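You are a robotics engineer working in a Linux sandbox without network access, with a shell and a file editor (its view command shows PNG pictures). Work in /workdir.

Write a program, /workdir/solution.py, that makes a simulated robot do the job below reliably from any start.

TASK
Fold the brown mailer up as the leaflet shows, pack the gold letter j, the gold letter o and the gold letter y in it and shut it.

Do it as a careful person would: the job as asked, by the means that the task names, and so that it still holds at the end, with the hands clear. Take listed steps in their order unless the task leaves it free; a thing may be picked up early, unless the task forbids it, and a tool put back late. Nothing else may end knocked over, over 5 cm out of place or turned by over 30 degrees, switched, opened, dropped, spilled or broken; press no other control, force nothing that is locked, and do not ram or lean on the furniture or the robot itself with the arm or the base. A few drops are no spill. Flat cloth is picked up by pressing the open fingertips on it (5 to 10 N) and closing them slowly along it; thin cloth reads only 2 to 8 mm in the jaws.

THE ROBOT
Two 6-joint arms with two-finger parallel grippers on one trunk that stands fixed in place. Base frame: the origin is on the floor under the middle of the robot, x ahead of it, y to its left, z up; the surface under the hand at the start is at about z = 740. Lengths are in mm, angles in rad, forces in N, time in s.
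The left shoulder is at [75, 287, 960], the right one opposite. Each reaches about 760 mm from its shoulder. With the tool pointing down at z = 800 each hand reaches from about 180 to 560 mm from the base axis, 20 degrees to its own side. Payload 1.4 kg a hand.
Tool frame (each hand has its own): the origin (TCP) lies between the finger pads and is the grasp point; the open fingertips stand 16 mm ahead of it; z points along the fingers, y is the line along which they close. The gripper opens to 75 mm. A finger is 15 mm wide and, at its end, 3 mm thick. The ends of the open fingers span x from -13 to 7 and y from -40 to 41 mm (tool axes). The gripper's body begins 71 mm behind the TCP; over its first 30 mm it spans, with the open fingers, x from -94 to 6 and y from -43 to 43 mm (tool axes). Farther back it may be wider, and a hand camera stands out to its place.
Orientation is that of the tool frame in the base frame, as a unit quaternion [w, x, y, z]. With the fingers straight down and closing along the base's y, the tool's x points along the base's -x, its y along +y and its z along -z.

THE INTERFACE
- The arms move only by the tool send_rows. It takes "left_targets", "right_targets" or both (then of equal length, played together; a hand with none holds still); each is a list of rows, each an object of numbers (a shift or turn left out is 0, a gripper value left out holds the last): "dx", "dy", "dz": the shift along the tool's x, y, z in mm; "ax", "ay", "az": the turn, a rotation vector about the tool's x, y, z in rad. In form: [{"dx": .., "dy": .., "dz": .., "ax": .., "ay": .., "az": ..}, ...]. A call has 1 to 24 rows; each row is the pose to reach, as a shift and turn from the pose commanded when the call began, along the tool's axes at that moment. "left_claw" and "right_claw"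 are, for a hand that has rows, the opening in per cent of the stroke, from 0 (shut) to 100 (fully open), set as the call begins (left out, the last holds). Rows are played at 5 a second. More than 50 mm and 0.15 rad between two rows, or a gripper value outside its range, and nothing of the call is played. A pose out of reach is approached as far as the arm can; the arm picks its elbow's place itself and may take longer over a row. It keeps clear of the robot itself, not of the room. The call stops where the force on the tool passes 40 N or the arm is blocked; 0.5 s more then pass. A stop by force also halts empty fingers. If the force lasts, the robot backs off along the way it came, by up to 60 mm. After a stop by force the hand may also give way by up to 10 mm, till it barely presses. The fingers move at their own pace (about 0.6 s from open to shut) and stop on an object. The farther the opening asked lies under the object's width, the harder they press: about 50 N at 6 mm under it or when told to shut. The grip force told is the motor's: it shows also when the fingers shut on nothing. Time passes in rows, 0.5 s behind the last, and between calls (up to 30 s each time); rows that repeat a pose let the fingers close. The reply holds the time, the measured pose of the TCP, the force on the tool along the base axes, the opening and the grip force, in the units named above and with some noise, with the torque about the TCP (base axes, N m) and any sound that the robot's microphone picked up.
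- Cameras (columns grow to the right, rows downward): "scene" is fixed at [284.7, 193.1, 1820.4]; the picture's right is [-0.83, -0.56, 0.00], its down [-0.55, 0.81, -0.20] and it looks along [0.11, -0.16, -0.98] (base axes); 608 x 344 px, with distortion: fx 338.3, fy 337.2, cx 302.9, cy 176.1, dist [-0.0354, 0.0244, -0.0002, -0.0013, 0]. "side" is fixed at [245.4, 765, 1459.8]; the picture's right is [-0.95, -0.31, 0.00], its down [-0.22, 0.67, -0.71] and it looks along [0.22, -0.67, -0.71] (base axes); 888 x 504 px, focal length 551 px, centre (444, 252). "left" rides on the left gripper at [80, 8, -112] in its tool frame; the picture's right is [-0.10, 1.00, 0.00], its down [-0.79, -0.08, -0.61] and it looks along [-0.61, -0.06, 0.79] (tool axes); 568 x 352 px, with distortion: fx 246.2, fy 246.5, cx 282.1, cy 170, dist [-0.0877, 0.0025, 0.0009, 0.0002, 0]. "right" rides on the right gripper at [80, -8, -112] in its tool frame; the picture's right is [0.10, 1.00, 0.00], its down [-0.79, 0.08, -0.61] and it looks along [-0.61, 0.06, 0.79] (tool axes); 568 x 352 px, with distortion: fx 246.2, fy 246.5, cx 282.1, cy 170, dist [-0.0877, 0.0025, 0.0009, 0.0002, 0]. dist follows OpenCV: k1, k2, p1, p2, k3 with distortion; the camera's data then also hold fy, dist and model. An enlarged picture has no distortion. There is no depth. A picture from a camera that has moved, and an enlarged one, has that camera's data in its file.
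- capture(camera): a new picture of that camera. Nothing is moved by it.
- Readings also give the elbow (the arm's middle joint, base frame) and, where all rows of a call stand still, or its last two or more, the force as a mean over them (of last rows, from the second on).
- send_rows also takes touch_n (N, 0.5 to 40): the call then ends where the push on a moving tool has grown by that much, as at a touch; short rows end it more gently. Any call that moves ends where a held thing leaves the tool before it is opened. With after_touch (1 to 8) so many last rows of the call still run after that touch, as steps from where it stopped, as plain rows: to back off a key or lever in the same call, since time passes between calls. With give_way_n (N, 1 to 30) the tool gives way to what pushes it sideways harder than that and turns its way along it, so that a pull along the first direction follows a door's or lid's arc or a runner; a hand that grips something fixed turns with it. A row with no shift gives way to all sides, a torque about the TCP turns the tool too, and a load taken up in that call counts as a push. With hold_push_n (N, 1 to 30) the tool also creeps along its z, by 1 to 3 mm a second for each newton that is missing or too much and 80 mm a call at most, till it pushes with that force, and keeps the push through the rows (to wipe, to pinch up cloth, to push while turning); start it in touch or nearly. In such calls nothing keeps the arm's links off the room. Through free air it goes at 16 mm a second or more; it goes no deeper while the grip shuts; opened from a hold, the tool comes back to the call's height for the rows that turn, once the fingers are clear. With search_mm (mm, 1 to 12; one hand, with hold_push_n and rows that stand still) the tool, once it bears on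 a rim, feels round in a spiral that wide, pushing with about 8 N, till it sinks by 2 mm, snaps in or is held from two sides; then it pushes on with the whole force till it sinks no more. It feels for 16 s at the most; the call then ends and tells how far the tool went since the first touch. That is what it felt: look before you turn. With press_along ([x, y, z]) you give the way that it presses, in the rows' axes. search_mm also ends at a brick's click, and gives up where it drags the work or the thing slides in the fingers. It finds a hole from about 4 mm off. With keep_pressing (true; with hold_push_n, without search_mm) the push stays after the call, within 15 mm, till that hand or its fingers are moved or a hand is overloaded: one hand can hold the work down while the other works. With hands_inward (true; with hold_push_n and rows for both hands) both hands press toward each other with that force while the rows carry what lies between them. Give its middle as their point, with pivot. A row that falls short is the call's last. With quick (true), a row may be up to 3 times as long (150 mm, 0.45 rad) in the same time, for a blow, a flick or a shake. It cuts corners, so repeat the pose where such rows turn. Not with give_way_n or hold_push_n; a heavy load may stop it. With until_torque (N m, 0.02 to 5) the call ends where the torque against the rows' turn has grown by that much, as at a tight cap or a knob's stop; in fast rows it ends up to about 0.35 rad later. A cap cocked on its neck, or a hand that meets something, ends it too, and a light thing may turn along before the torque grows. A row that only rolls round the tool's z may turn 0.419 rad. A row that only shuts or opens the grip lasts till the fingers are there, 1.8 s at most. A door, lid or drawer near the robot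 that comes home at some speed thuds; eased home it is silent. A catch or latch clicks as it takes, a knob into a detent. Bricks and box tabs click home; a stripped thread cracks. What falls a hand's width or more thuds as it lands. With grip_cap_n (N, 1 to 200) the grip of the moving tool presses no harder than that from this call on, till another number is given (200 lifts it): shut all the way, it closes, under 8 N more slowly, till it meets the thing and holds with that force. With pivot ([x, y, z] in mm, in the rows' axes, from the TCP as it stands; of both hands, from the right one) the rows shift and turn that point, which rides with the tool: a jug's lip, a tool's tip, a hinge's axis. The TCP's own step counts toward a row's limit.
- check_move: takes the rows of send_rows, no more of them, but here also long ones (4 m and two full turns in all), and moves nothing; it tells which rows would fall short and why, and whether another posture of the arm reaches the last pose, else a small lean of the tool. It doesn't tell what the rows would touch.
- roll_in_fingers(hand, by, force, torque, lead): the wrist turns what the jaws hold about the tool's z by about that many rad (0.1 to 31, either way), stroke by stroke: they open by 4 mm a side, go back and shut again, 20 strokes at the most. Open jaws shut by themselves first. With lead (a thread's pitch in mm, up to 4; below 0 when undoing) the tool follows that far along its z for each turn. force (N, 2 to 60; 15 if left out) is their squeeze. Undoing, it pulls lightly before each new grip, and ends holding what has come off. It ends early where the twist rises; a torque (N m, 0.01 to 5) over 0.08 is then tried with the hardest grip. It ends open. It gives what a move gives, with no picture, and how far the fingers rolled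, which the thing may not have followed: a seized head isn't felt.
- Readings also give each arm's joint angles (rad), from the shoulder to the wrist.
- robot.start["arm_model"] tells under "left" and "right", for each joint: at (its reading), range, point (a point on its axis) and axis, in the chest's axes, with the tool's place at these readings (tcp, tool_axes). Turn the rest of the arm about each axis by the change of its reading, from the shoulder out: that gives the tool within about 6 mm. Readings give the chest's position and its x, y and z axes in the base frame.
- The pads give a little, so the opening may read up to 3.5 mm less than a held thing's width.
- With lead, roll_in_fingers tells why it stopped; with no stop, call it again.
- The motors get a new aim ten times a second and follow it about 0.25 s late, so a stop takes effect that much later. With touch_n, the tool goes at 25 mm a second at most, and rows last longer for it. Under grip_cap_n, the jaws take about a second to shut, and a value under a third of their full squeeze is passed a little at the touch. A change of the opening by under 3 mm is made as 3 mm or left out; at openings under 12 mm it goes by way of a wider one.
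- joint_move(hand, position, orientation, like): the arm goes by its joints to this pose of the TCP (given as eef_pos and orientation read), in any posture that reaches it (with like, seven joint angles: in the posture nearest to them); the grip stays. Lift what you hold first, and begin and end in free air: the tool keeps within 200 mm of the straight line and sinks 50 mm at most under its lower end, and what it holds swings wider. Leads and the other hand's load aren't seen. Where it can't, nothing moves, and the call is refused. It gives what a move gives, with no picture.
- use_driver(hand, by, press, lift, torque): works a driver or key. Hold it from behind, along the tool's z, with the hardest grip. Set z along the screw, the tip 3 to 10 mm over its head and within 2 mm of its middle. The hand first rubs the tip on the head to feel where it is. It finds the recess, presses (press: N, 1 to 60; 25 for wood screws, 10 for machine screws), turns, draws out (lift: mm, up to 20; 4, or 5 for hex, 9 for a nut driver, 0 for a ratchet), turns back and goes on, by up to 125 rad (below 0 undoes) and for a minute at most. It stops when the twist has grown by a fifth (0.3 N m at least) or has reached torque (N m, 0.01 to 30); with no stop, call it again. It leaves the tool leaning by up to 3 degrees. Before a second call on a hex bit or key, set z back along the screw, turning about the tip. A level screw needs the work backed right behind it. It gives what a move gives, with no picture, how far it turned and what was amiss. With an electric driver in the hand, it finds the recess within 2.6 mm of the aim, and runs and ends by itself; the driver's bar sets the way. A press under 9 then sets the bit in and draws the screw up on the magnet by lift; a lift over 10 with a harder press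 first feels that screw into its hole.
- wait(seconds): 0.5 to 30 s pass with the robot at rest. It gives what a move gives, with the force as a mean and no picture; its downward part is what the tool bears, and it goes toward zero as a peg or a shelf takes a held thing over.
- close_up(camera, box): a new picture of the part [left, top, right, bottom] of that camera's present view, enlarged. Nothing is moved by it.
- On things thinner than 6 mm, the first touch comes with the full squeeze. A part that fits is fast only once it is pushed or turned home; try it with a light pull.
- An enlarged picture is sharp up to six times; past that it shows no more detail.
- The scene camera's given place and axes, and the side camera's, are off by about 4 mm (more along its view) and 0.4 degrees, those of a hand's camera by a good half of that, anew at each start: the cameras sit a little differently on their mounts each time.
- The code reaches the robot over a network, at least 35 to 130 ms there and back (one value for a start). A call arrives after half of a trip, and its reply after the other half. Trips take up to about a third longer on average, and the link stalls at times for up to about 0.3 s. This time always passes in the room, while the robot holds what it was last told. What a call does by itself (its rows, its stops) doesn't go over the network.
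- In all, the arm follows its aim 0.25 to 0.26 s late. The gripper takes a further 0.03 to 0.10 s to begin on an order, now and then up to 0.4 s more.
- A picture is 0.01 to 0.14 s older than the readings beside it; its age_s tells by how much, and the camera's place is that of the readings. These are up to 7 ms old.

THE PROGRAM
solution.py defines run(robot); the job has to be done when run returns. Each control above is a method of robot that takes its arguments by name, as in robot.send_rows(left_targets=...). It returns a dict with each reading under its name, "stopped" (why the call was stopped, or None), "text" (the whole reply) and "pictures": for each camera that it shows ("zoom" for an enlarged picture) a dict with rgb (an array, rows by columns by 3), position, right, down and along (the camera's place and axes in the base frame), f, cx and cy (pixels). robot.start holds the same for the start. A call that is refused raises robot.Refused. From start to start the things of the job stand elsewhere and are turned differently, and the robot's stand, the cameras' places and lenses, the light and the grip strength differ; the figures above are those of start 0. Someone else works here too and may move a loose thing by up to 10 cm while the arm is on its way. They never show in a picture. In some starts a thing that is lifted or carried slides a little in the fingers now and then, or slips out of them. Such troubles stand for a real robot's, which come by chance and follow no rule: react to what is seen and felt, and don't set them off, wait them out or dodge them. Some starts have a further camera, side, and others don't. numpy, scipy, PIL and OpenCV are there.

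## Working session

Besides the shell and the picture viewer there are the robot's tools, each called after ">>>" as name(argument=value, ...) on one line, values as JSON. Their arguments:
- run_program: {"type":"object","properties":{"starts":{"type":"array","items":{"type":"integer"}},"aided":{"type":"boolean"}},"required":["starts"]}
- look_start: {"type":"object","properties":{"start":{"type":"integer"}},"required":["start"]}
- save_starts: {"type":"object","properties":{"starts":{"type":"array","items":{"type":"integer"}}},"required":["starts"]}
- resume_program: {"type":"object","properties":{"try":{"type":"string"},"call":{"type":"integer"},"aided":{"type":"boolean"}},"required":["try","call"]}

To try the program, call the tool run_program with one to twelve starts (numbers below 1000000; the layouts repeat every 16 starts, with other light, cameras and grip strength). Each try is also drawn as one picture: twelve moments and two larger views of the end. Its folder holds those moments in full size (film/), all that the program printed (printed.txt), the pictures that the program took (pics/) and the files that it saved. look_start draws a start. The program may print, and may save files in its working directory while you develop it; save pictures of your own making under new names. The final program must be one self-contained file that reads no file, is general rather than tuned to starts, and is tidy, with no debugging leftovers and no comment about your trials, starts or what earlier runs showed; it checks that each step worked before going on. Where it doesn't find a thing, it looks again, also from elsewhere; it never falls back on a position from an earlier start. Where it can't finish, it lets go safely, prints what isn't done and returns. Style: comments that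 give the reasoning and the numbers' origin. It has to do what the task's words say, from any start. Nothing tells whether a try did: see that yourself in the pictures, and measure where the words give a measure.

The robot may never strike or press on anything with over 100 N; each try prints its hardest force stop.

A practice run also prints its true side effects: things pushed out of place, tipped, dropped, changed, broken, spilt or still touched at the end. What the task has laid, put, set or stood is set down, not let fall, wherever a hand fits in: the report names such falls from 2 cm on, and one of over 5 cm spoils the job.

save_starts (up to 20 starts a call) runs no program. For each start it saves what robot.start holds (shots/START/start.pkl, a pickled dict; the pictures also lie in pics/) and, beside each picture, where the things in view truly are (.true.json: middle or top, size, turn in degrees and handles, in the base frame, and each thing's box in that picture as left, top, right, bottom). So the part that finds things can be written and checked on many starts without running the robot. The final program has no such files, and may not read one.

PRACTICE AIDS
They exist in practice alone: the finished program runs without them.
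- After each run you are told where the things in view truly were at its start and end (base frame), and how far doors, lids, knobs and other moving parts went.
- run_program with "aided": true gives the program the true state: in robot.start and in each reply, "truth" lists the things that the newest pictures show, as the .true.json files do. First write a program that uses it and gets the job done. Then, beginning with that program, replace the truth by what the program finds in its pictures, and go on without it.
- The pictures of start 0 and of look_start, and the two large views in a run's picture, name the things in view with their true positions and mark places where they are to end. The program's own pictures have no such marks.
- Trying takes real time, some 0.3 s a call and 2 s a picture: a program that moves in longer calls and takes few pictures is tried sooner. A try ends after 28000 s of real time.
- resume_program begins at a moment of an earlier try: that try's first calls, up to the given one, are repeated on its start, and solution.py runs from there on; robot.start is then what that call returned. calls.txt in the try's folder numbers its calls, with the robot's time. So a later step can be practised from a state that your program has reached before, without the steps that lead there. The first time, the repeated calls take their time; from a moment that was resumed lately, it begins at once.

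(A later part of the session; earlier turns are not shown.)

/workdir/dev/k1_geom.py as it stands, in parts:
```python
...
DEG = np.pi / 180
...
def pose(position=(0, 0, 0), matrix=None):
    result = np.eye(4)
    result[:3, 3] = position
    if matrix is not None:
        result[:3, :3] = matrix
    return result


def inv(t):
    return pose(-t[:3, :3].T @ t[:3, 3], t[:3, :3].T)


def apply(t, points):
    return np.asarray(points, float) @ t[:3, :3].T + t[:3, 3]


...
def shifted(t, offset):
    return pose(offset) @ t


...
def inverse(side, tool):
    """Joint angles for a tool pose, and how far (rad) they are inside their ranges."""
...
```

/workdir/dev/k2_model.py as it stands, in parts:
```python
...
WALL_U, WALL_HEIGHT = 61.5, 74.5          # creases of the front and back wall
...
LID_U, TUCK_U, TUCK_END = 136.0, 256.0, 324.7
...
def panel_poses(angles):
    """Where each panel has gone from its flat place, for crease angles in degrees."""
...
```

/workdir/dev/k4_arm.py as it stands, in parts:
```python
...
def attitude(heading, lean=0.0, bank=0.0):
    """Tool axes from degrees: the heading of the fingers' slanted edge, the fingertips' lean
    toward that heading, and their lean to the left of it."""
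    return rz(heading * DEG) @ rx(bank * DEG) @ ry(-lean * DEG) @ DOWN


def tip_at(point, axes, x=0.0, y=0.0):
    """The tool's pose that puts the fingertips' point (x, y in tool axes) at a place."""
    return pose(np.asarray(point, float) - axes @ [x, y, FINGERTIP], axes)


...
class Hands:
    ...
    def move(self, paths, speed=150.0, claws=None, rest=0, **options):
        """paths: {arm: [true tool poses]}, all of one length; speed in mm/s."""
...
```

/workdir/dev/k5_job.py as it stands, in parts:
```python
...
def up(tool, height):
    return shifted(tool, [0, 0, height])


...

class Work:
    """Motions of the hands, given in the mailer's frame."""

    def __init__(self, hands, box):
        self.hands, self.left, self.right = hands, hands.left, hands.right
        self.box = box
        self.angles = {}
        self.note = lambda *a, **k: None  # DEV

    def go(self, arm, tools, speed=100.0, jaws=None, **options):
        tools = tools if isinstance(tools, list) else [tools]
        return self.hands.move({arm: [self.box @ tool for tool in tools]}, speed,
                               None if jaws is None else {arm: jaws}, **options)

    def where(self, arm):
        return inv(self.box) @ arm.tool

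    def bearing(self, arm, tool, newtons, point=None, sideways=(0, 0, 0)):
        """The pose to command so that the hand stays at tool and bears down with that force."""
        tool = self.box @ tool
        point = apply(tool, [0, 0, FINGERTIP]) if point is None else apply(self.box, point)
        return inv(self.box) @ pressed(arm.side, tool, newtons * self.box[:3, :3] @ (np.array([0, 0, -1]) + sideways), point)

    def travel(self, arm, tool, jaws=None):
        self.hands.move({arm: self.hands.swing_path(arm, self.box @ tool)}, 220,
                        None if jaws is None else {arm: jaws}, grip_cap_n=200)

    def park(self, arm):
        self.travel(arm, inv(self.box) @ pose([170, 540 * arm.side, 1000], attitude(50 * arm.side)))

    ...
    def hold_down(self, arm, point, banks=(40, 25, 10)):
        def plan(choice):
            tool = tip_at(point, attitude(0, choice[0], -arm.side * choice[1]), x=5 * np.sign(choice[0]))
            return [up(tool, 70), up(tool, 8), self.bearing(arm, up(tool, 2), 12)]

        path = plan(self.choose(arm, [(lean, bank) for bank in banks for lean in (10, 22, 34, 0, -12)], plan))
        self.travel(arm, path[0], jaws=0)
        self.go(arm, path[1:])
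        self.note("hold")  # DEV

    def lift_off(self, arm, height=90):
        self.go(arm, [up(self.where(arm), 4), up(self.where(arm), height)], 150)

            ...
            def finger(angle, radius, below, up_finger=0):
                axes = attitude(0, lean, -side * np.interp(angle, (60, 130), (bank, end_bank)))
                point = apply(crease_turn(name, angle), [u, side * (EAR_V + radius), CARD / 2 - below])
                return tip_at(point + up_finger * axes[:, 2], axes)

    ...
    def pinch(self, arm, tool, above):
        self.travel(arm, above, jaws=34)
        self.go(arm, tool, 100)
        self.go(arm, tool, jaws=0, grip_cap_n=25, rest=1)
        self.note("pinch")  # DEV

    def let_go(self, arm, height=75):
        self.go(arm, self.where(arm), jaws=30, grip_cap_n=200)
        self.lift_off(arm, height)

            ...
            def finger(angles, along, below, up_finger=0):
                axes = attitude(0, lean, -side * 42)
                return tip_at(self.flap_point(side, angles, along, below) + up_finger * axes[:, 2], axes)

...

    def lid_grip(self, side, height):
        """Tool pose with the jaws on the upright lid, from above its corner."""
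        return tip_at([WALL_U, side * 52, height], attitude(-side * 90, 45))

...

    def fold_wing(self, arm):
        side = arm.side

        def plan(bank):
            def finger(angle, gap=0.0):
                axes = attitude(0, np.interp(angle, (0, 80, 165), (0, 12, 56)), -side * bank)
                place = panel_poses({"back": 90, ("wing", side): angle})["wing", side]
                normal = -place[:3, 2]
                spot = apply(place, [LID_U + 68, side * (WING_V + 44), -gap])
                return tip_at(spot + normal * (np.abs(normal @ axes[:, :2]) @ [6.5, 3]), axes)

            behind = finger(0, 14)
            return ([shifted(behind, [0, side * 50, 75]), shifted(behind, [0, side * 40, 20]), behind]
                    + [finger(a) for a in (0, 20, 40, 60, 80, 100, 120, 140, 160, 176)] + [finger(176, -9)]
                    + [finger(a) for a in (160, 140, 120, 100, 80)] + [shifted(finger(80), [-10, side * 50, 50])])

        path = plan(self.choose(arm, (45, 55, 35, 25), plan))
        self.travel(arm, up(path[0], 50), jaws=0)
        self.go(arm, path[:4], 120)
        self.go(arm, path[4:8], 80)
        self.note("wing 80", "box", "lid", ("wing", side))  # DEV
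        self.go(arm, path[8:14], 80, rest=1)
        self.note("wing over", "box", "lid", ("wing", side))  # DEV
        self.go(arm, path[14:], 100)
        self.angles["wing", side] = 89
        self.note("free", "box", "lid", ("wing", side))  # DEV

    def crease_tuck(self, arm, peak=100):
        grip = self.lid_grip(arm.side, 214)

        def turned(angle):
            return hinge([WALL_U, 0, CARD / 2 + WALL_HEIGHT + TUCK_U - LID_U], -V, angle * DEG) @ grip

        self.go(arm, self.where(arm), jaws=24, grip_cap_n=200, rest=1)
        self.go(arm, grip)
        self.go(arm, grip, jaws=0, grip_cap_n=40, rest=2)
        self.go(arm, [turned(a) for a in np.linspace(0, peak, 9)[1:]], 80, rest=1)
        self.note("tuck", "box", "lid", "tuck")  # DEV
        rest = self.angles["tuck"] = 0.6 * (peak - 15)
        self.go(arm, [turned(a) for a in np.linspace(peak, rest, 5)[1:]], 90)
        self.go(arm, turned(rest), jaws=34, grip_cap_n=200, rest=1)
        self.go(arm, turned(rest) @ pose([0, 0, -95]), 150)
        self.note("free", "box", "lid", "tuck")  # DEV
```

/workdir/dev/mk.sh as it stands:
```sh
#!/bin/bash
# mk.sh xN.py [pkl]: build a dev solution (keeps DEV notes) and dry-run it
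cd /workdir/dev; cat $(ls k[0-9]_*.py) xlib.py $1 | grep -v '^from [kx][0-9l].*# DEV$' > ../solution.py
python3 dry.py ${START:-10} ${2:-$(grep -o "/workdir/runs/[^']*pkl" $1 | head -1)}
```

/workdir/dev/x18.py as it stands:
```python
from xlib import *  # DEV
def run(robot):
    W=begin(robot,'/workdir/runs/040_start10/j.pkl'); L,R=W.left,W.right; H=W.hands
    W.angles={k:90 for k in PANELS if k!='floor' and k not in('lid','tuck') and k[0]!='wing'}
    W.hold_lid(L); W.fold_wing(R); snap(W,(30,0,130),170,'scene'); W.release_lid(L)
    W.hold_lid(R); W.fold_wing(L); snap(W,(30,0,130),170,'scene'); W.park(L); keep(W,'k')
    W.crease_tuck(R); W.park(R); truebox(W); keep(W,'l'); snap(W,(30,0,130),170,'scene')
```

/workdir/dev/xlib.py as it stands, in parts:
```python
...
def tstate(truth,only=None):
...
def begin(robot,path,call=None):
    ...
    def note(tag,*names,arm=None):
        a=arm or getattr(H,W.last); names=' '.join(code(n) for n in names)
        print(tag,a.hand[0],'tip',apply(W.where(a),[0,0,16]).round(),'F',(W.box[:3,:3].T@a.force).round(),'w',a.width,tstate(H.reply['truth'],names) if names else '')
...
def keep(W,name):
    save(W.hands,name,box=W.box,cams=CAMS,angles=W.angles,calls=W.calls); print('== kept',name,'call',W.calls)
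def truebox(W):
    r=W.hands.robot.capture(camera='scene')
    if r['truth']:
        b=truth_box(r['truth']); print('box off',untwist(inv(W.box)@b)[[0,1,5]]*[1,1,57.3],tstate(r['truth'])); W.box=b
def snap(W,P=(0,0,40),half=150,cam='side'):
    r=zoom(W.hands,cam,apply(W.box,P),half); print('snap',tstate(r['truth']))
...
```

```bash
cd /workdir/dev && python3 - <<'E'
s=open('k5_job.py').read()
i=s.index('    def lid_grip(')
j=s.index('    def fold_wing(')
s=s[:i]+'''    def beside_lid(self, side):
        """A pose outside the wing's end from which the jaws can slide over the upright lid."""
        return tip_at([WALL_U, side * 175, 195], attitude(-side * 90, 58, side * 8))

    def hold_lid(self, arm):
        tool = tip_at([WALL_U, arm.side * 52, 181], attitude(-arm.side * 90, 45))
        self.travel(arm, shifted(self.beside_lid(arm.side), [0, arm.side * 40, 0]), jaws=44)
        self.go(arm, [self.beside_lid(arm.side), shifted(tool, [0, arm.side * 16, 12]), tool], 120)
        self.go(arm, tool, jaws=0, grip_cap_n=40, rest=2)
        self.note("lid held", "box", "lid", "tuck")  # DEV

    def release_lid(self, arm):
        self.go(arm, self.where(arm), jaws=44, grip_cap_n=200, rest=1)
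        self.go(arm, [shifted(self.where(arm), [0, arm.side * 16, 12]), self.beside_lid(arm.side)], 150)

'''+s[j:]
s=s.replace('''            return ([shifted(behind, [0, side * 50, 75]), shifted(behind, [0, side * 40, 20]), behind]''','''            return ([shifted(finger(60), [35, side * 90, 20]), shifted(behind, [0, side * 45, 10]), behind]''')
s=s.replace('''        self.travel(arm, up(path[0], 50), jaws=0)
        self.go(arm, path[:4], 120)''','''        self.travel(arm, path[0], jaws=0)
        self.go(arm, path[1:4], 120)''')
s=s.replace("[shifted(finger(80), [-10, side * 50, 50])]","[shifted(finger(80), [-10, side * 70, 15])]")
s=s.replace("grip = self.lid_grip(arm.side, 214)","grip = tip_at([WALL_U, arm.side * 58, 233], attitude(-arm.side * 90, 70))")
s=s.replace("pose([0, 0, -95])","pose([0, 0, -70])")
open('k5_job.py','w').write(s)
E
./mk.sh x18.py; CARD=1 ./mk.sh x18.py 2>&1 | grep card | grep -v ' -0 \| [01] call'
```

```text
!!  fold_wing 809 r card ('wing', -1) -5 call 6 
!!  fold_wing 813 r card ('wing', -1) -1 call 8 
!!  fold_wing 809 l card ('wing', 1) -3 call 17 !!  travel 781 l joint -34 call 1 [0.5 0.8 1.1 1.9 0.9 2.4]
!!  hold_lid 782 l joint -29 call 2 [0.4 0.8 1.1 1.8 0.9 2.3]
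!!  release_lid 788 l joint -22 call 11 [0.4 0.7 1.2 1.7 0.9 2.3]
!!  travel 807 l joint -12 call 15 [0.4 0.7 1.2 1.7 0.9 2.2]
!!  fold_wing 808 l joint 6 call 16 [0.2 0.9 0.9 1.5 0.4 0.2]
!!  crease_tuck 826 r joint -13 call 25 [ 0.8  0.8  2.4 -1.7 -0.4 -1.7]
!!  crease_tuck 829 r joint -3 call 27 [ 0.8  0.7  2.4 -1.6 -0.4 -1.6]
dry ok, calls 34
```

```bash
cd /workdir/dev && python3 - <<'E'
from k5_job import *
for bx,by in((365,135),(388,150),(375,120)):
  B=pose([bx,by,740])
  for s in(1,-1):
    print(bx,by,s,'grip',[round(inverse(s,B@tip_at([61.5,s*52,181],attitude(-s*90,l,s*b)))[1],2) for l,b in((45,0),(45,6),(35,0),(35,6))],
     'beside',[round(inverse(s,B@tip_at([61.5,s*103,208],attitude(-s*90,l,s*b)))[1],2) for l,b in((45,0),(45,10),(45,16),(35,16),(45,22))],
     'front',[round(inverse(s,B@tip_at([10,s*125,215],attitude(-s*90,l,s*b)))[1],2) for l,b in((45,10),(45,16),(45,22))])
print(attitude(-90,45,10)[:,2],attitude(90,45,-10)[:,2])
E
```

```text
365 135 1 grip [np.float64(0.45), np.float64(0.55), np.float64(0.44), np.float64(0.58)] beside [np.float64(0.19), np.float64(0.34), np.float64(0.33), np.float64(0.46), np.float64(0.33)] front [np.float64(0.21), np.float64(0.19), np.float64(0.17)]
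365 135 -1 grip [np.float64(0.47), np.float64(0.59), np.float64(0.26), np.float64(0.38)] beside [np.float64(0.54), np.float64(0.74), np.float64(0.87), np.float64(0.69), np.float64(1.0)] front [np.float64(1.02), np.float64(1.08), np.float64(1.03)]
388 150 1 grip [np.float64(0.36), np.float64(0.49), np.float64(0.37), np.float64(0.52)] beside [np.float64(0.11), np.float64(0.29), np.float64(0.28), np.float64(0.41), np.float64(0.28)] front [np.float64(0.16), np.float64(0.14), np.float64(0.12)]
388 150 -1 grip [np.float64(0.3), np.float64(0.42), np.float64(0.09), np.float64(0.21)] beside [np.float64(0.38), np.float64(0.58), np.float64(0.71), np.float64(0.53), np.float64(0.84)] front [np.float64(0.88), np.float64(1.0), np.float64(1.13)]
375 120 1 grip [np.float64(0.47), np.float64(0.6), np.float64(0.45), np.float64(0.6)] beside [np.float64(0.22), np.float64(0.4), np.float64(0.4), np.float64(0.52), np.float64(0.4)] front [np.float64(0.29), np.float64(0.27), np.float64(0.27)]
375 120 -1 grip [np.float64(0.47), np.float64(0.59), np.float64(0.26), np.float64(0.39)] beside [np.float64(0.52), np.float64(0.73), np.float64(0.86), np.float64(0.69), np.float64(0.99)] front [np.float64(0.99), np.float64(1.05), np.float64(1.03)]
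[ 0.1227878  -0.70710678 -0.69636424] [ 0.1227878   0.70710678 -0.69636424]
```

```bash
cd /workdir/dev && python3 - <<'E'
s=open('k5_job.py').read()
i=s.index('    def beside_lid(')
j=s.index('    def fold_wing(')
s=s[:i]+'''    def lid_path(self, side):
        """From before the upright lid, past the tuck's side edge, to where the jaws lie on the lid itself."""
        return [tip_at([u, side * v, z], attitude(-side * 90, lean, side * bank))
                for u, v, z, lean, bank in ((5, 128, 215, 42, 12), (WALL_U, 108, 212, 42, 8), (WALL_U, 70, 198, 45, 3),
                                            (WALL_U, 52, 181, 45, 0))]

    def hold_lid(self, arm):
        path = self.lid_path(arm.side)
        self.travel(arm, path[0], jaws=44)
        self.go(arm, path[1:], 120)
        self.go(arm, path[-1], jaws=0, grip_cap_n=40, rest=2)
        self.note("lid held", "box", "lid", "tuck")  # DEV

    def release_lid(self, arm):
        self.go(arm, self.where(arm), jaws=44, grip_cap_n=200, rest=1)
        self.go(arm, self.lid_path(arm.side)[::-1], 150)

'''+s[j:]
s=s.replace("peak=100):","peak=88):")
open('k5_job.py','w').write(s)
E
./mk.sh x18.py; CARD=1 ./mk.sh x18.py 2>&1 | grep card | grep -v ' -0 \| [01] call'
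```

```text
!!  fold_wing 811 r card ('wing', -1) -5 call 5 
!!  fold_wing 815 r card ('wing', -1) -1 call 7 
!!  fold_wing 811 l card ('wing', 1) -3 call 16 !!  fold_wing 810 l joint 6 call 15 [0.2 0.9 0.9 1.5 0.4 0.2]
dry ok, calls 31
```

>>> resume_program(try="runs/040_start10", call=291, aided=true)

```text
start 10: the program ran to its end; ended at 626 s after 31 calls; force stops 0; side effects: none; picture: runs/041_start10/film.png
truly, at the start (base frame, mm): brown mailer middle [358.0, 60.0, 741.0], turned -82.0 degrees; gold letter j middle [638.0, -323.0, 757.0], turned -109.0 degrees; brown mailer inside top [362.0, 60.0, 743.0], turned -82.0 degrees; gold letter o middle [554.0, -295.0, 757.0], turned -109.0 degrees; gold letter y middle [471.0, -267.0, 757.0], turned -109.0 degrees; brown mailer front wall middle [260.0, 46.0, 741.0], turned to 0.0 degrees (shut 90.0, open 0.0); brown mailer right front ear middle [278.0, -75.0, 741.0], turned to 0.0 degrees (shut 90.0, open 0.0); brown mailer right outer wall middle [376.0, -75.0, 741.0], turned to 0.0 degrees (shut 90.0, open 0.0); brown mailer left front ear middle [245.0, 168.0, 741.0], turned to -0.0 degrees (shut 90.0, open 0.0); brown mailer right wall top middle [382.0, -116.0, 741.0], turned to 0.0 degrees (shut 90.0, open 0.0); brown mailer left outer wall middle [340.0, 194.0, 741.0], turned to 0.0 degrees (shut 90.0, open 0.0); brown mailer back wall middle [456.0, 73.0, 741.0], turned to -0.0 degrees (shut 90.0, open 0.0); brown mailer right back ear middle [471.0, -49.0, 741.0], turned to 0.0 degrees (shut 90.0, open 0.0); brown mailer right inner wall middle [387.0, -156.0, 741.0], turned to 0.0 degrees (shut 90.0, open 0.0); brown mailer left wall top middle [335.0, 235.0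, 741.0], turned to 0.0 degrees (shut 90.0, open 0.0); brown mailer left back ear middle [439.0, 194.0, 741.0], turned to 0.0 degrees (shut 90.0, open 0.0)
truly, at the end (base frame, mm): brown mailer middle [418.0, 145.0, 741.0], turned -102.0 degrees; gold letter j middle [638.0, -323.0, 757.0], turned -109.0 degrees; gold letter o middle [554.0, -295.0, 757.0], turned -109.0 degrees; gold letter y middle [471.0, -267.0, 757.0], turned -109.0 degrees; brown mailer left front ear middle [405.0, 245.0, 778.0], turned to 89.6 degrees (shut 90.0, open 0.0); brown mailer left wall top middle [438.0, 238.0, 817.0], turned to 84.2 degrees (shut 90.0, open 0.0)
truly, parts that move: brown mailer front wall turns from 90 (shut) to 0 (open) degrees: 0 at the start, 0 to 89.9 on the way, 89.9 at the end; brown mailer right front ear turns from 90 (shut) to 0 (open) degrees: 0 at the start, 0 to 89.9 on the way, 89.6 at the end; brown mailer right outer wall turns from 90 (shut) to 0 (open) degrees: 0 at the start, 0 to 90.3 on the way, 89.7 at the end; brown mailer left front ear turns from 90 (shut) to 0 (open) degrees: -0 at the start, -0 to 89.9 on the way, 89.6 at the end; brown mailer right wall top turns from 90 (shut) to 0 (open) degrees: 0 at the start, 0 to 85 on the way, 84.6 at the end; brown mailer left outer wall turns from 90 (shut) to 0 (open) degrees: 0 at the start, 0 to 90.3 on the way, 89.7 at the end; brown mailer back wall turns from 90 (shut) to 0 (open) degrees: -0 at the start, -0 to 91 on the way, 91 at the end; brown mailer right back ear turns from 90 (shut) to 0 (open) degrees: 0 at the start, 0 to 89.6 on the way, 89.6 at the end
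lid held l tip [ 61.  53. 180.] F [ 0. -0.  1.] w 2.2 box[388, 150, 741] y0 t0 Lid=0 Tk=0
wing 80 r tip [  35. -109.  141.] F [ 5. -2.  0.] w 0.0 box[381, 152, 742] y-1 t0 Lid=-1 Rw=47
wing over r tip [ 53. -40. 139.] F [-2. -1.  0.] w 0.0 box[390, 151, 742] y0 t1 Lid=1 Rw=172
free r tip [  10. -167.  158.] F [ 3.  1. -0.] w 0.0 box[391, 151, 742] y0 t0 Lid=1 Rw=89
snap box[391, 151, 742] y0 t0 B=90 Li=95 Lid=1 Lt=84 Lw=-1 Rbe=90 Rfe=90 Ri=95 Ro=90 Rt=85 Rw=89 Tk=0
lid held r tip [ 63. -51. 184.] F [-0. -0.  1.] w 2.2 box[392, 151, 741] y0 t0 Lid=1 Tk=0
wing 80 l tip [ 30. 111. 142.] F [3. 2. 1.] w 0.0 box[385, 150, 742] y2 t0 Lid=-0 Lw=55
wing over l tip [ 53.  44. 134.] F [-2.  0.  0.] w 0.0 box[396, 150, 742] y-1 t0 Lid=1 Lw=168
free l tip [  9. 169. 160.] F [-2.  0. -1.] w 0.0 box[396, 150, 742] y-1 t0 Lid=1 Lw=87
snap box[396, 150, 742] y-1 t0 B=90 Lfe=90 Li=95 Lid=1 Lo=90 Lt=84 Lw=87 Rbe=90 Ri=95 Rt=85 Rw=89 Tk=0
== kept k call 312
tuck r tip [ 24. -56. 206.] F [-1.  0.  2.] w 2.2 box[438, 152, 750] y0 t7 Lid=14 Tk=66
free r tip [  19. -122.  239.] F [ 1.  1. -1.] w 34.4 box[418, 145, 741] y-12 t0 Lid=2 Tk=30
box off [ 30.  -5. -12.] box[418, 145, 741] y-12 t0 Lfe=90 Lt=84
== kept l call 321
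snap box[418, 145, 741] y-12 t0 Lfe=90 Lt=84
```

```bash
cd /workdir/dev; python3 - <<'E'
s=open('k5_job.py').read()
i=s.index('    def crease_tuck(')
s=s[:i]+'''    def crease_tuck(self):
        arm, anchor = self.right, self.left
        wall = tip_at([-WALL_U, 45, 52], attitude(-90, 20))
        self.pinch(anchor, wall, up(wall, 55))
        grip = tip_at([WALL_U, -58, 233], attitude(90, 70))

        def turned(lid, tuck):
            return panel_poses({"back": 90, "lid": lid, "tuck": tuck})["tuck"] @ inv(panel_poses({"back": 90})["tuck"]) @ grip

        self.go(arm, self.where(arm), jaws=24, grip_cap_n=200, rest=1)
        self.go(arm, grip)
        self.go(arm, grip, jaws=0, grip_cap_n=40, rest=2)
        self.go(arm, [turned(-22 * k, 110 * k) for k in np.linspace(0, 1, 9)[1:]], 80, rest=1)
        self.note("tuck", "box", "lid", "tuck")  # DEV
        self.angles["tuck"] = 54
        self.go(arm, [turned(-16, 95), turned(-10, 75), turned(-3, 54)], 90)
        self.go(arm, turned(-3, 54), jaws=34, grip_cap_n=200, rest=1)
        self.go(arm, shifted(turned(-3, 54), [0, -60, 12]), 150)
        self.note("free", "box", "lid", "tuck")  # DEV
        self.let_go(anchor, 55)

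    def shut_lid(self):
        presser, guide = self.right, self.left

        def on_lid(lid, newtons, gap=0.0):
            place = panel_poses({"back": 90, "lid": lid})["lid"]
            spot, normal = apply(place, [LID_U + 98, -38, -gap]), place[:3, 2]
            axes = attitude(90, 40)
            tool = tip_at(spot - normal * (np.abs(normal @ axes[:, :2]) @ [6.5, 3]), axes)
            return self.bearing(presser, tool, 1, spot, normal * newtons + [0, 0, 1])

        def on_tuck(lid, tuck, newtons, gap=0.0):
            place = panel_poses({"back": 90, "lid": lid, "tuck": tuck})["tuck"]
            spot, normal = apply(place, [TUCK_U + 48, 38, -gap]), place[:3, 2]
            axes = attitude(-90, 32, np.interp(lid + tuck, (100, 160), (5, 25)))
            tool = tip_at(spot - normal * (np.abs(normal @ axes[:, :2]) @ [6.5, 3]), axes)
            return self.bearing(guide, tool, 1, spot, normal * newtons + [0, 0, 1])

        behind = on_lid(-3, 0, 18)
        self.go(guide, shifted(self.where(guide), [-10, 110, 40]), 150)
        self.go(presser, [shifted(behind, [0, -85, 30]), behind], 150)
        self.go(presser, [on_lid(a, min(a / 6, 2.5)) for a in np.linspace(0, 48, 5)], 80, rest=1)
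        self.angles["lid"] = 48
        self.note("lid 48", "box", "lid", "tuck")  # DEV
        self.travel(guide, shifted(on_tuck(48, 54, 0, 25), [0, 70, 10]), jaws=0)
        self.go(guide, on_tuck(48, 54, 0, 20))
        self.go(guide, [on_tuck(48, a, (a - 54) / 14) for a in np.linspace(54, 115, 7)], 60, rest=1)
        self.angles["tuck"] = 115
        self.note("tuck in", "box", "lid", "tuck")  # DEV
        steps = ((53, 115), (58, 114), (63, 113))
        self.hands.move({presser: [self.box @ on_lid(lid, 2.5) for lid, _ in steps],
                         guide: [self.box @ on_tuck(lid, tuck, 4.3) for lid, tuck in steps]}, 40, rest=1)
        self.note("entered", "box", "lid", "tuck")  # DEV
        self.go(presser, on_lid(66, 4), 40)
        self.go(guide, [shifted(self.where(guide), step) for step in ((-14, 0, 5), (-40, 60, 50))], 70)
        self.note("guide off", "box", "lid", "tuck")  # DEV
        self.go(presser, [on_lid(a, n) for a, n in ((72, 5), (80, 6), (86, 7), (90, 12))], 40, rest=2)
        self.note("pressed", "box", "lid", "tuck")  # DEV
        self.go(presser, [on_lid(90, 0), on_lid(90, 0, 15)], 25)
        self.lift_off(presser, 70)
        self.note("off", "box", "lid", "tuck")  # DEV
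'''
open('k5_job.py','w').write(s)
E
cat > x19.py <<'E'
from xlib import *  # DEV
def run(robot):
    W=begin(robot,'/workdir/runs/041_start10/k.pkl'); L,R=W.left,W.right; H=W.hands
    truebox(W)
    W.crease_tuck(); truebox(W); keep(W,'l')
    W.shut_lid(); W.park(R); W.park(L); H.robot.wait(seconds=3); truebox(W); snap(W,(0,0,60),130,'scene')
E
./mk.sh x19.py; CARD=1 ./mk.sh x19.py 2>&1 | grep card | grep -v ' -0 \| [01] call'
```

```text
!!  crease_tuck 831 r card tuck -1 call 7 
!!  crease_tuck 831 r card lid -4 call 7 
!!  crease_tuck 831 r card ('wing', -1) -5 call 7 
!!  crease_tuck 834 r card tuck -5 call 8 
!!  crease_tuck 834 r card ('wing', -1) -2 call 8 
!!  shut_lid 859 r card lid -1 call 15 
!!  shut_lid 859 r card tuck -1 call 15 
!!  shut_lid 860 r card lid -4 call 16 
!!  shut_lid 860 r card tuck -13 call 16 
!!  shut_lid 865 l card tuck -7 call 19 
!!  shut_lid 875 r card lid -12 call 23 
!!  shut_lid 875 r card ('wing', -1) -8 call 23 
!!  shut_lid 875 r card tuck -1 call 23 
!!  shut_lid 877 r card lid -12 call 24 
!!  shut_lid 877 r card tuck -1 call 24 
!!  shut_lid 877 r card ('wing', -1) -8 call 24 
!!  lift_off 557 r card lid -8 call 25 
!!  lift_off 557 r card ('wing', -1) -1 call 25 !!  shut_lid 859 r joint 6 call 15 [ 0.7  1.   0.6  1.  -0.5 -0.7]
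!!  shut_lid 865 l hands 10 call 19 
dry ok, calls 31
```

>>> resume_program(try="runs/041_start10", call=312, aided=true)

```text
start 10: the program ran to its end; ended at 675 s after 31 calls; force stops 0; side effects: none; picture: runs/042_start10/film.png
truly, at the start (base frame, mm): brown mailer middle [358.0, 60.0, 741.0], turned -82.0 degrees; gold letter j middle [638.0, -323.0, 757.0], turned -109.0 degrees; brown mailer inside top [362.0, 60.0, 743.0], turned -82.0 degrees; gold letter o middle [554.0, -295.0, 757.0], turned -109.0 degrees; gold letter y middle [471.0, -267.0, 757.0], turned -109.0 degrees; brown mailer front wall middle [260.0, 46.0, 741.0], turned to 0.0 degrees (shut 90.0, open 0.0); brown mailer right front ear middle [278.0, -75.0, 741.0], turned to 0.0 degrees (shut 90.0, open 0.0); brown mailer right outer wall middle [376.0, -75.0, 741.0], turned to 0.0 degrees (shut 90.0, open 0.0); brown mailer left front ear middle [245.0, 168.0, 741.0], turned to -0.0 degrees (shut 90.0, open 0.0); brown mailer right wall top middle [382.0, -116.0, 741.0], turned to 0.0 degrees (shut 90.0, open 0.0); brown mailer left outer wall middle [340.0, 194.0, 741.0], turned to 0.0 degrees (shut 90.0, open 0.0); brown mailer back wall middle [456.0, 73.0, 741.0], turned to -0.0 degrees (shut 90.0, open 0.0); brown mailer right back ear middle [471.0, -49.0, 741.0], turned to 0.0 degrees (shut 90.0, open 0.0); brown mailer right inner wall middle [387.0, -156.0, 741.0], turned to 0.0 degrees (shut 90.0, open 0.0); brown mailer left wall top middle [335.0, 235.0, 741.0], turned to 0.0 degrees (shut 90.0, open 0.0); brown mailer left back ear middle [439.0, 194.0, 741.0], turned to 0.0 degrees (shut 90.0, open 0.0)
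truly, at the end (base frame, mm): brown mailer middle [316.0, 200.0, 741.0], turned -158.0 degrees; gold letter j middle [638.0, -323.0, 757.0], turned -109.0 degrees; brown mailer inside top [317.0, 196.0, 743.0], turned -158.0 degrees; gold letter o middle [554.0, -295.0, 757.0], turned -109.0 degrees; gold letter y middle [471.0, -267.0, 757.0], turned -109.0 degrees; brown mailer front wall middle [292.0, 257.0, 779.0], turned to 89.5 degrees (shut 90.0, open 0.0); brown mailer tuck flap middle [325.0, 176.0, 953.0], turned to 57.6 degrees (shut 90.0, open 0.0); brown mailer right wall top middle [227.0, 164.0, 817.0], turned to 84.6 degrees (shut 90.0, open 0.0); brown mailer left wall top middle [404.0, 236.0, 817.0], turned to 84.2 degrees (shut 90.0, open 0.0); brown mailer right lid wing middle [245.0, 139.0, 875.0], turned to 88.3 degrees (shut 90.0, open 0.0); brown mailer left lid wing middle [409.0, 206.0, 875.0], turned to 86.6 degrees (shut 90.0, open 0.0); brown mailer left inner wall middle [400.0, 234.0, 780.0], turned to 95.2 degrees (shut 90.0, open 0.0); brown mailer right outer wall middle [224.0, 163.0, 779.0], turned to 89.7 degrees (shut 90.0, open 0.0); brown mailer left outer wall middle [407.0, 237.0, 779.0], turned to 89.7 degrees (shut 90.0, open 0.0); brown mailer lid middle [337.0, 146.0, 876.0], turned to 1.4 degrees (shut 90.0, open 0.0)
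truly, parts that move: brown mailer front wall turns from 90 (shut) to 0 (open) degrees: 0 at the start, 0 to 90.2 on the way, 89.5 at the end; brown mailer right front ear turns from 90 (shut) to 0 (open) degrees: 0 at the start, 0 to 0 on the way, 0 at the end; brown mailer right outer wall turns from 90 (shut) to 0 (open) degrees: 0 at the start, 0 to 89.7 on the way, 89.7 at the end; brown mailer left front ear turns from 90 (shut) to 0 (open) degrees: -0 at the start, -0 to -0 on the way, -0 at the end; brown mailer right wall top turns from 90 (shut) to 0 (open) degrees: 0 at the start, 0 to 84.6 on the way, 84.6 at the end; brown mailer left outer wall turns from 90 (shut) to 0 (open) degrees: 0 at the start, 0 to 89.7 on the way, 89.7 at the end; brown mailer back wall turns from 90 (shut) to 0 (open) degrees: -0 at the start, -0 to 91 on the way, 91 at the end; brown mailer right back ear turns from 90 (shut) to 0 (open) degrees: 0 at the start, 0 to 0 on the way, 0 at the end
box off [ 8.  0. -1.] box[396, 150, 742] y-1 t0 B=90 F=90 Li=95 Lid=1 Lo=90 Lt=84 Lw=87 Rw=89 Tk=0
pinch l tip [-62.  45.  52.] F [ 0. -1. -1.] w 3.0 
tuck r tip [ 66. -57. 199.] F [-2. -2.  2.] w 2.2 box[402, 150, 742] y0 t0 Lid=-7 Tk=99
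free r tip [  40. -117.  232.] F [ 2.  2. -1.] w 33.7 box[401, 150, 745] y-1 t3 Lid=-1 Tk=72
box off [5.  0.1 0. ] box[401, 150, 741] y-1 t0 B=90 F=89 Lid=-0 Lo=90 Lt=84 Lw=87 Ro=90 Rt=85 Rw=89 Tk=50
== kept l call 326
lid 48 r tip [-19. -45. 131.] F [ 0. -0. -0.] w 33.7 box[319, 159, 742] y-29 t0 Lid=4 Tk=49
tuck in l tip [-41.  52. 113.] F [-3.  5.  1.] w 0.0 box[351, 154, 741] y-47 t0 Lid=7 Tk=95
entered r tip [ -9. -53. 126.] F [ 4. -4.  4.] w 33.3 box[354, 151, 741] y-53 t0 Lid=10 Tk=106
guide off l tip [-73. 109. 144.] F [ 1. -0. -1.] w 0.0 box[329, 172, 742] y-61 t0 Lid=3 Tk=59
pressed r tip [-64. -80.  30.] F [1. 0. 0.] w 33.7 box[316, 195, 741] y-68 t0 Lid=1 Tk=58
off r tip [-37. -40. 155.] F [-2. -2. -2.] w 33.7 box[316, 200, 741] y-68 t0 Lid=1 Tk=58
box off [-85.9  48.5 -67. ] box[316, 200, 741] y-68 t0 F=90 Lid=1 Lo=90 Lt=84 Lw=87 Rw=88 Tk=58
snap box[316, 200, 741] y-68 t0 F=90 Li=95 Lid=1 Lo=90 Lt=84 Lw=87 Ro=90 Rt=85 Rw=88 Tk=58
```

```bash
cd /workdir/dev; python3 - <<'E'
s=open('k5_job.py').read()
i=s.index('    def crease_tuck(')
s=s[:i]+'''    def crease_tuck(self, arm):
        grip = tip_at([WALL_U, arm.side * 58, 233], attitude(-arm.side * 90, 70))

        def turned(lid, tuck, newtons):
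            place = lid_places(lid, tuck)[1]
            return self.bearing(arm, place @ inv(lid_places(0, 0)[1]) @ grip, newtons, apply(place, [TUCK_U, 0, 0]))

        self.go(arm, self.where(arm), jaws=24, grip_cap_n=200, rest=1)
        self.go(arm, grip)
        self.go(arm, grip, jaws=0, grip_cap_n=40, rest=2)
        self.go(arm, [turned(-12 * k, 102 * k, 6) for k in np.linspace(0, 1, 9)], 80, rest=1)
        self.note("tuck", "box", "lid", "tuck")  # DEV
        self.angles["tuck"] = 46
        self.go(arm, [turned(-8, 85, 5), turned(-4, 65, 4), turned(0, 46, 0)], 90, rest=1)
        self.go(arm, self.where(arm), jaws=30, grip_cap_n=200, rest=1)
        self.go(arm, shifted(self.where(arm), [0, arm.side * 60, 10]), 100)
        self.note("free", "box", "lid", "tuck")  # DEV

    def shut_lid(self, arm):
        def contacts(lid, tuck):
            on_lid, on_tuck = lid_places(lid, tuck)
            return apply(on_lid, [TUCK_U - 40, 0, 0]), apply(on_tuck, [TUCK_U + 46, 0, 0])

        def finger(spot, front, opening, tilt, newtons):
            """The front (+1) or the rear (-1) fingertip at a spot."""
            tool = tip_at(spot, attitude(-arm.side * 90, 18, arm.side * tilt), x=7, y=-front * arm.side * opening / 2)
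            return self.bearing(arm, tool, newtons, spot)

        rest = self.angles["tuck"]
        start = finger(contacts(0, rest)[1], 1, 72, 14, 0)
        self.travel(arm, shifted(start, [-20, arm.side * 110, 18]), jaws=72)
        self.go(arm, [up(start, 18), start])
        for steps in (((3, 60, 14, 1.5), (8, 72, 12, 2.5), (16, 80, 10, 3.5)), ((26, 78, 6, 3), (37, 76, 3, 2.5), (48, 76, 0, 2.5))):
            self.go(arm, [finger(contacts(lid, tuck)[1], 1, 72, tilt, newtons) for lid, tuck, tilt, newtons in steps], 50, rest=1)
            self.note("lean", "box", "lid", "tuck")  # DEV
        for lid, tuck in ((48, 90), (49, 103), (50, 116), (57, 116), (64, 116)):
            rear, front = contacts(lid, tuck)
            opening = np.linalg.norm(rear - front)
            tilt = np.degrees(np.arctan2((rear - front)[2], (rear - front)[0]))
            self.angles.update(lid=lid, tuck=tuck)
            self.go(arm, finger(rear, -1, opening, tilt, 3), 50, jaws=opening, rest=1)
            self.note("wedge", "box", "lid", "tuck")  # DEV
        self.go(arm, finger(contacts(67, 0)[0], -1, 72, tilt, 4), 60, jaws=72, rest=1)
        self.note("open", "box", "lid", "tuck")  # DEV
        self.go(arm, [finger(contacts(lid, 0)[0], -1, 72, tilt, newtons)
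                      for lid, tilt, newtons in ((68, 15, 4), (72, -4, 6), (80, -6, 8), (90, -6, 15))], 50, rest=2)
        self.note("pressed", "box", "lid", "tuck")  # DEV
        self.go(arm, [self.where(arm), up(self.where(arm), 15)], 25)
        self.lift_off(arm, 70)
        self.note("off", "box", "lid", "tuck")  # DEV
'''
s=s.replace('''class Work:''','''def lid_places(lid, tuck):
    """Poses of the lid and the tuck on the folded box."""
    places = panel_poses({"back": 90, "lid": lid, "tuck": tuck})
    return places["lid"], places["tuck"]


class Work:''')
open('k5_job.py','w').write(s)
E
cat > x19.py <<'E'
from xlib import *  # DEV
def run(robot):
    W=begin(robot,'/workdir/runs/041_start10/k.pkl'); L,R=W.left,W.right; H=W.hands
    truebox(W)
    W.crease_tuck(R); W.park(R); truebox(W); keep(W,'l')
    W.shut_lid(L); W.park(L); H.robot.wait(seconds=3); truebox(W); snap(W,(0,0,60),130,'scene')
E
./mk.sh x19.py; python3 -c "
from k5_job import *
print(attitude(-90,18,14).round(2)); print(attitude(90,18,-14).round(2))"
```

```text
[[ 0.07  0.97  0.23]
 [ 0.95  0.   -0.31]
 [-0.3   0.24 -0.92]]
[[ 0.07 -0.97  0.23]
 [-0.95  0.    0.31]
 [-0.3  -0.24 -0.92]]dry ok, calls 27
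```

>>> resume_program(try="runs/041_start10", call=312, aided=true)

```text
start 10: the program ran to its end; ended at 666 s after 28 calls; force stops 0; side effects: none; picture: runs/043_start10/film.png
truly, at the start (base frame, mm): brown mailer middle [358.0, 60.0, 741.0], turned -82.0 degrees; gold letter j middle [638.0, -323.0, 757.0], turned -109.0 degrees; brown mailer inside top [362.0, 60.0, 743.0], turned -82.0 degrees; gold letter o middle [554.0, -295.0, 757.0], turned -109.0 degrees; gold letter y middle [471.0, -267.0, 757.0], turned -109.0 degrees; brown mailer front wall middle [260.0, 46.0, 741.0], turned to 0.0 degrees (shut 90.0, open 0.0); brown mailer right front ear middle [278.0, -75.0, 741.0], turned to 0.0 degrees (shut 90.0, open 0.0); brown mailer right outer wall middle [376.0, -75.0, 741.0], turned to 0.0 degrees (shut 90.0, open 0.0); brown mailer left front ear middle [245.0, 168.0, 741.0], turned to -0.0 degrees (shut 90.0, open 0.0); brown mailer right wall top middle [382.0, -116.0, 741.0], turned to 0.0 degrees (shut 90.0, open 0.0); brown mailer left outer wall middle [340.0, 194.0, 741.0], turned to 0.0 degrees (shut 90.0, open 0.0); brown mailer back wall middle [456.0, 73.0, 741.0], turned to -0.0 degrees (shut 90.0, open 0.0); brown mailer right back ear middle [471.0, -49.0, 741.0], turned to 0.0 degrees (shut 90.0, open 0.0); brown mailer right inner wall middle [387.0, -156.0, 741.0], turned to 0.0 degrees (shut 90.0, open 0.0); brown mailer left wall top middle [335.0, 235.0, 741.0], turned to 0.0 degrees (shut 90.0, open 0.0); brown mailer left back ear middle [439.0, 194.0, 741.0], turned to 0.0 degrees (shut 90.0, open 0.0)
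truly, at the end (base frame, mm): brown mailer middle [408.0, 150.0, 741.0], turned -94.0 degrees; gold letter j middle [638.0, -323.0, 757.0], turned -109.0 degrees; brown mailer inside top [412.0, 150.0, 743.0], turned -94.0 degrees; gold letter o middle [554.0, -295.0, 757.0], turned -109.0 degrees; gold letter y middle [471.0, -267.0, 757.0], turned -109.0 degrees; brown mailer left lid wing middle [408.0, 238.0, 828.0], turned to 88.6 degrees (shut 90.0, open 0.0); brown mailer left wall top middle [414.0, 245.0, 817.0], turned to 84.2 degrees (shut 90.0, open 0.0); brown mailer tuck flap middle [336.0, 154.0, 885.0], turned to 35.9 degrees (shut 90.0, open 0.0); brown mailer left outer wall middle [414.0, 248.0, 779.0], turned to 89.7 degrees (shut 90.0, open 0.0); brown mailer left inner wall middle [414.0, 241.0, 780.0], turned to 95.2 degrees (shut 90.0, open 0.0)
truly, parts that move: brown mailer front wall turns from 90 (shut) to 0 (open) degrees: 0 at the start, 0 to 90.7 on the way, 90.7 at the end; brown mailer right front ear turns from 90 (shut) to 0 (open) degrees: 0 at the start, 0 to 0 on the way, 0 at the end; brown mailer right outer wall turns from 90 (shut) to 0 (open) degrees: 0 at the start, 0 to 89.7 on the way, 89.7 at the end; brown mailer left front ear turns from 90 (shut) to 0 (open) degrees: -0 at the start, -0 to -0 on the way, -0 at the end; brown mailer right wall top turns from 90 (shut) to 0 (open) degrees: 0 at the start, 0 to 84.6 on the way, 84.6 at the end; brown mailer left outer wall turns from 90 (shut) to 0 (open) degrees: 0 at the start, 0 to 89.7 on the way, 89.7 at the end; brown mailer back wall turns from 90 (shut) to 0 (open) degrees: -0 at the start, -0 to 91 on the way, 91 at the end; brown mailer right back ear turns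 from 90 (shut) to 0 (open) degrees: 0 at the start, 0 to 0 on the way, 0 at the end
box off [ 8.  0. -1.] box[396, 150, 742] y-1 t0 B=90 F=90 Li=95 Lid=1 Lt=84 Lw=87 Ri=95 Ro=90 Rt=85 Rw=89 Tk=0
tuck r tip [ 47. -57. 195.] F [-1. -1.  7.] w 2.2 box[395, 149, 752] y0 t10 Lid=7 Tk=93
free r tip [  36. -115.  229.] F [ 1.  0. -0.] w 30.3 box[394, 151, 741] y-1 t0 Lid=1 Tk=46
box off [-2.  1.  0.] box[394, 151, 741] y-1 t0 Lo=90 Lt=84 Lw=87
== kept l call 323
lean l tip [ 19.  -7. 195.] F [ 1. -0.  4.] w 71.8 box[394, 151, 741] y-1 t0 Lid=16 Tk=79
lean l tip [-31.  -7. 135.] F [-0. -0.  2.] w 72.2 box[394, 150, 741] y-1 t0 Lid=50 Tk=70
wedge l tip [-38.  -6. 123.] F [-1.  0.  1.] w 62.9 box[399, 151, 741] y-1 t0 Lid=56 Tk=69
wedge l tip [-40.  -5. 115.] F [ 0. -0.  1.] w 55.9 box[401, 151, 741] y-1 t0 Lid=62 Tk=68
wedge l tip [-36.  -3. 110.] F [ 0. -1.  0.] w 48.1 box[413, 151, 741] y-2 t0 Lid=68 Tk=64
wedge l tip [-39.  -4.  99.] F [-0. -1.  0.] w 48.1 box[413, 151, 741] y-2 t0 Lid=74 Tk=63
wedge l tip [-42.  -4.  88.] F [0. 1. 2.] w 48.1 box[413, 151, 741] y-2 t0 Lid=79 Tk=60
open l tip [-53.  -1.  77.] F [ 1. -1.  2.] w 72.2 box[414, 151, 742] y-2 t0 Lid=79 Tk=56
pressed l tip [-60.  -2.  86.] F [-0.  1. 15.] w 71.8 box[414, 151, 741] y-2 t0 Lid=88 Tk=30
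off l tip [-60.  -2. 168.] F [ 1. -0.  1.] w 72.2 box[408, 150, 741] y-4 t0 Lid=54 Tk=36
box off [14.  -0.8 -3. ] box[408, 150, 741] y-4 t0 Lo=90 Lt=84 Lw=89 Tk=36
snap box[408, 150, 741] y-4 t0 Li=95 Lo=90 Lt=84 Lw=89 Tk=36
```

```bash
cd /workdir/dev; python3 - <<'E'
s=open('k5_job.py').read()
i=s.index('    def shut_lid(')
s=s[:i]+'''    def shut_lid(self, arm):
        def contacts(lid, tuck):
            on_lid, on_tuck = lid_places(lid, tuck)
            return apply(on_lid, [TUCK_U - 37, 0, 0]), apply(on_tuck, [TUCK_U + 46, 0, 0])

        def finger(spot, front, opening, tilt, newtons, slant=0.0):
            """The front (+1) or the rear (-1) fingertip at a spot."""
            tool = tip_at(spot, attitude(-arm.side * 90, 18, arm.side * tilt), x=7, y=-front * arm.side * opening / 2)
            return self.bearing(arm, tool, newtons, spot, np.tan(slant * DEG) * U)

        def astride(lid, tuck, newtons):
            rear, front = contacts(lid, tuck)
            tilt = np.degrees(np.arctan2((rear - front)[2], (rear - front)[0]))
            return finger(front, 1, span, tilt, newtons, 12)

        span = np.linalg.norm(np.subtract(*contacts(0, 116))) - 2
        start = finger(contacts(0, self.angles["tuck"])[1], 1, 60, 14, 0)
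        self.travel(arm, shifted(start, [-20, arm.side * 110, 18]), jaws=60)
        self.go(arm, [up(start, 18), start])
        for steps in (((3, 60, 14, 1.5, 0), (8, 72, 12, 2.5, 0), (14, 82, 8, 4, 8)), ((16, 95, 4, 5.2, 14), (17, 106, 0, 5.4, 16), (18, 116, -4, 5.7, 18))):
            self.go(arm, [finger(contacts(lid, tuck)[1], 1, 60, *rest) for lid, tuck, *rest in steps], 50, rest=1)
            self.note("fold", "box", "lid", "tuck")  # DEV
        self.go(arm, astride(18, 116, 4), 50, jaws=span, rest=1)
        self.note("clamp", "box", "lid", "tuck")  # DEV
        for lids in ((25, 32, 40), (48, 55), (60, 64)):
            self.go(arm, [astride(lid, 116, 3.5) for lid in lids], 60, rest=1)
            self.note("wedge", "box", "lid", "tuck")  # DEV
        self.angles.update(lid=64, tuck=105)
        self.go(arm, finger(contacts(67, 0)[0], -1, 72, 40, 4), 60, jaws=72, rest=1)
        self.note("open", "box", "lid", "tuck")  # DEV
        self.go(arm, [finger(contacts(lid, 0)[0], -1, 72, tilt, newtons)
                      for lid, tilt, newtons in ((68, 15, 4), (72, -4, 6), (80, -6, 8), (90, -6, 15))], 50, rest=2)
        self.note("pressed", "box", "lid", "tuck")  # DEV
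        self.go(arm, [self.where(arm), up(self.where(arm), 15)], 25)
        self.lift_off(arm, 70)
        self.note("off", "box", "lid", "tuck")  # DEV
'''
open('k5_job.py','w').write(s)
E
cat > x19.py <<'E'
from xlib import *  # DEV
def run(robot):
    W=begin(robot,'/workdir/runs/043_start10/l.pkl'); L,R=W.left,W.right; H=W.hands
    W.shut_lid(L); W.park(L); r=H.robot.wait(seconds=3); truebox(W); snap(W,(0,0,60),130,'scene'); print(tstate(r['truth']))
E
./mk.sh x19.py
```

```text
dry ok, calls 16
```

>>> resume_program(try="runs/043_start10", call=323, aided=true)

```text
start 10: the program ran to its end; ended at 667 s after 16 calls; force stops 0; side effects: none; picture: runs/044_start10/film.png
truly, at the start (base frame, mm): brown mailer middle [358.0, 60.0, 741.0], turned -82.0 degrees; gold letter j middle [638.0, -323.0, 757.0], turned -109.0 degrees; brown mailer inside top [362.0, 60.0, 743.0], turned -82.0 degrees; gold letter o middle [554.0, -295.0, 757.0], turned -109.0 degrees; gold letter y middle [471.0, -267.0, 757.0], turned -109.0 degrees; brown mailer front wall middle [260.0, 46.0, 741.0], turned to 0.0 degrees (shut 90.0, open 0.0); brown mailer right front ear middle [278.0, -75.0, 741.0], turned to 0.0 degrees (shut 90.0, open 0.0); brown mailer right outer wall middle [376.0, -75.0, 741.0], turned to 0.0 degrees (shut 90.0, open 0.0); brown mailer left front ear middle [245.0, 168.0, 741.0], turned to -0.0 degrees (shut 90.0, open 0.0); brown mailer right wall top middle [382.0, -116.0, 741.0], turned to 0.0 degrees (shut 90.0, open 0.0); brown mailer left outer wall middle [340.0, 194.0, 741.0], turned to 0.0 degrees (shut 90.0, open 0.0); brown mailer back wall middle [456.0, 73.0, 741.0], turned to -0.0 degrees (shut 90.0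, open 0.0); brown mailer right back ear middle [471.0, -49.0, 741.0], turned to 0.0 degrees (shut 90.0, open 0.0); brown mailer right inner wall middle [387.0, -156.0, 741.0], turned to 0.0 degrees (shut 90.0, open 0.0); brown mailer left wall top middle [335.0, 235.0, 741.0], turned to 0.0 degrees (shut 90.0, open 0.0); brown mailer left back ear middle [439.0, 194.0, 741.0], turned to 0.0 degrees (shut 90.0, open 0.0)
truly, at the end (base frame, mm): brown mailer middle [394.0, 149.0, 741.0], turned -91.0 degrees; gold letter j middle [638.0, -323.0, 757.0], turned -109.0 degrees; brown mailer inside top [398.0, 149.0, 743.0], turned -91.0 degrees; gold letter o middle [554.0, -295.0, 757.0], turned -109.0 degrees; gold letter y middle [471.0, -267.0, 757.0], turned -109.0 degrees; brown mailer left lid wing middle [402.0, 237.0, 856.0], turned to 87.1 degrees (shut 90.0, open 0.0); brown mailer left wall top middle [395.0, 244.0, 817.0], turned to 84.2 degrees (shut 90.0, open 0.0); brown mailer left outer wall middle [395.0, 247.0, 779.0], turned to 89.7 degrees (shut 90.0, open 0.0); brown mailer left inner wall middle [395.0, 240.0, 780.0], turned to 95.2 degrees (shut 90.0, open 0.0); brown mailer tuck flap middle [365.0, 149.0, 912.0], turned to 78.7 degrees (shut 90.0, open 0.0)
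truly, parts that move: brown mailer front wall turns from 90 (shut) to 0 (open) degrees: 0 at the start, 0 to 89.9 on the way, 89.9 at the end; brown mailer right front ear turns from 90 (shut) to 0 (open) degrees: 0 at the start, 0 to 0 on the way, 0 at the end; brown mailer right outer wall turns from 90 (shut) to 0 (open) degrees: 0 at the start, 0 to 89.7 on the way, 89.7 at the end; brown mailer left front ear turns from 90 (shut) to 0 (open) degrees: -0 at the start, -0 to -0 on the way, -0 at the end; brown mailer right wall top turns from 90 (shut) to 0 (open) degrees: 0 at the start, 0 to 84.6 on the way, 84.6 at the end; brown mailer left outer wall turns from 90 (shut) to 0 (open) degrees: 0 at the start, 0 to 89.7 on the way, 89.7 at the end; brown mailer back wall turns from 90 (shut) to 0 (open) degrees: -0 at the start, -0 to 91 on the way, 90.9 at the end; brown mailer right back ear turns from 90 (shut) to 0 (open) degrees: 0 at the start, 0 to 0 on the way, 0 at the end
fold l tip [ 20.  -7. 197.] F [-0. -1.  3.] w 60.3 box[394, 151, 741] y-1 t0 Lid=13 Tk=81
fold l tip [ 25.  -6. 156.] F [-2.  1.  3.] w 60.3 box[394, 151, 741] y-1 t0 Lid=12 Tk=123
clamp l tip [ 23.  -8. 156.] F [3. 0. 2.] w 43.3 box[393, 151, 741] y-1 t0 Lid=9 Tk=130
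wedge l tip [ -6.  -8. 138.] F [-1.  0.  2.] w 44.0 box[388, 150, 741] y-1 t0 Lid=28 Tk=131
wedge l tip [-21.  -7. 118.] F [-0. -1.  5.] w 44.0 box[388, 150, 741] y-1 t0 Lid=44 Tk=131
wedge l tip [-27.  -8. 106.] F [ 1. -0.  3.] w 44.0 box[388, 150, 742] y-1 t0 Lid=54 Tk=131
open l tip [-33.  -9. 100.] F [2. 1. 5.] w 70.7 box[388, 150, 741] y0 t0 Lid=50 Tk=105
pressed l tip [-15. -12.  92.] F [ 2.  1. 14.] w 70.3 box[381, 148, 741] y0 t0 Lid=52 Tk=132
off l tip [-15.  -9. 174.] F [-1.  0. -1.] w 69.6 box[394, 149, 741] y-1 t0 Lid=27 Tk=79
box off [ 0. -2.  0.] box[394, 149, 741] y-1 t0 Lo=90 Lt=84 Lw=87 Tk=79
snap box[394, 149, 741] y-1 t0 Li=95 Lo=90 Lt=84 Lw=87 Tk=79
box[394, 149, 741] y-1 t0 Lo=90 Lt=84 Lw=87 Tk=79
```

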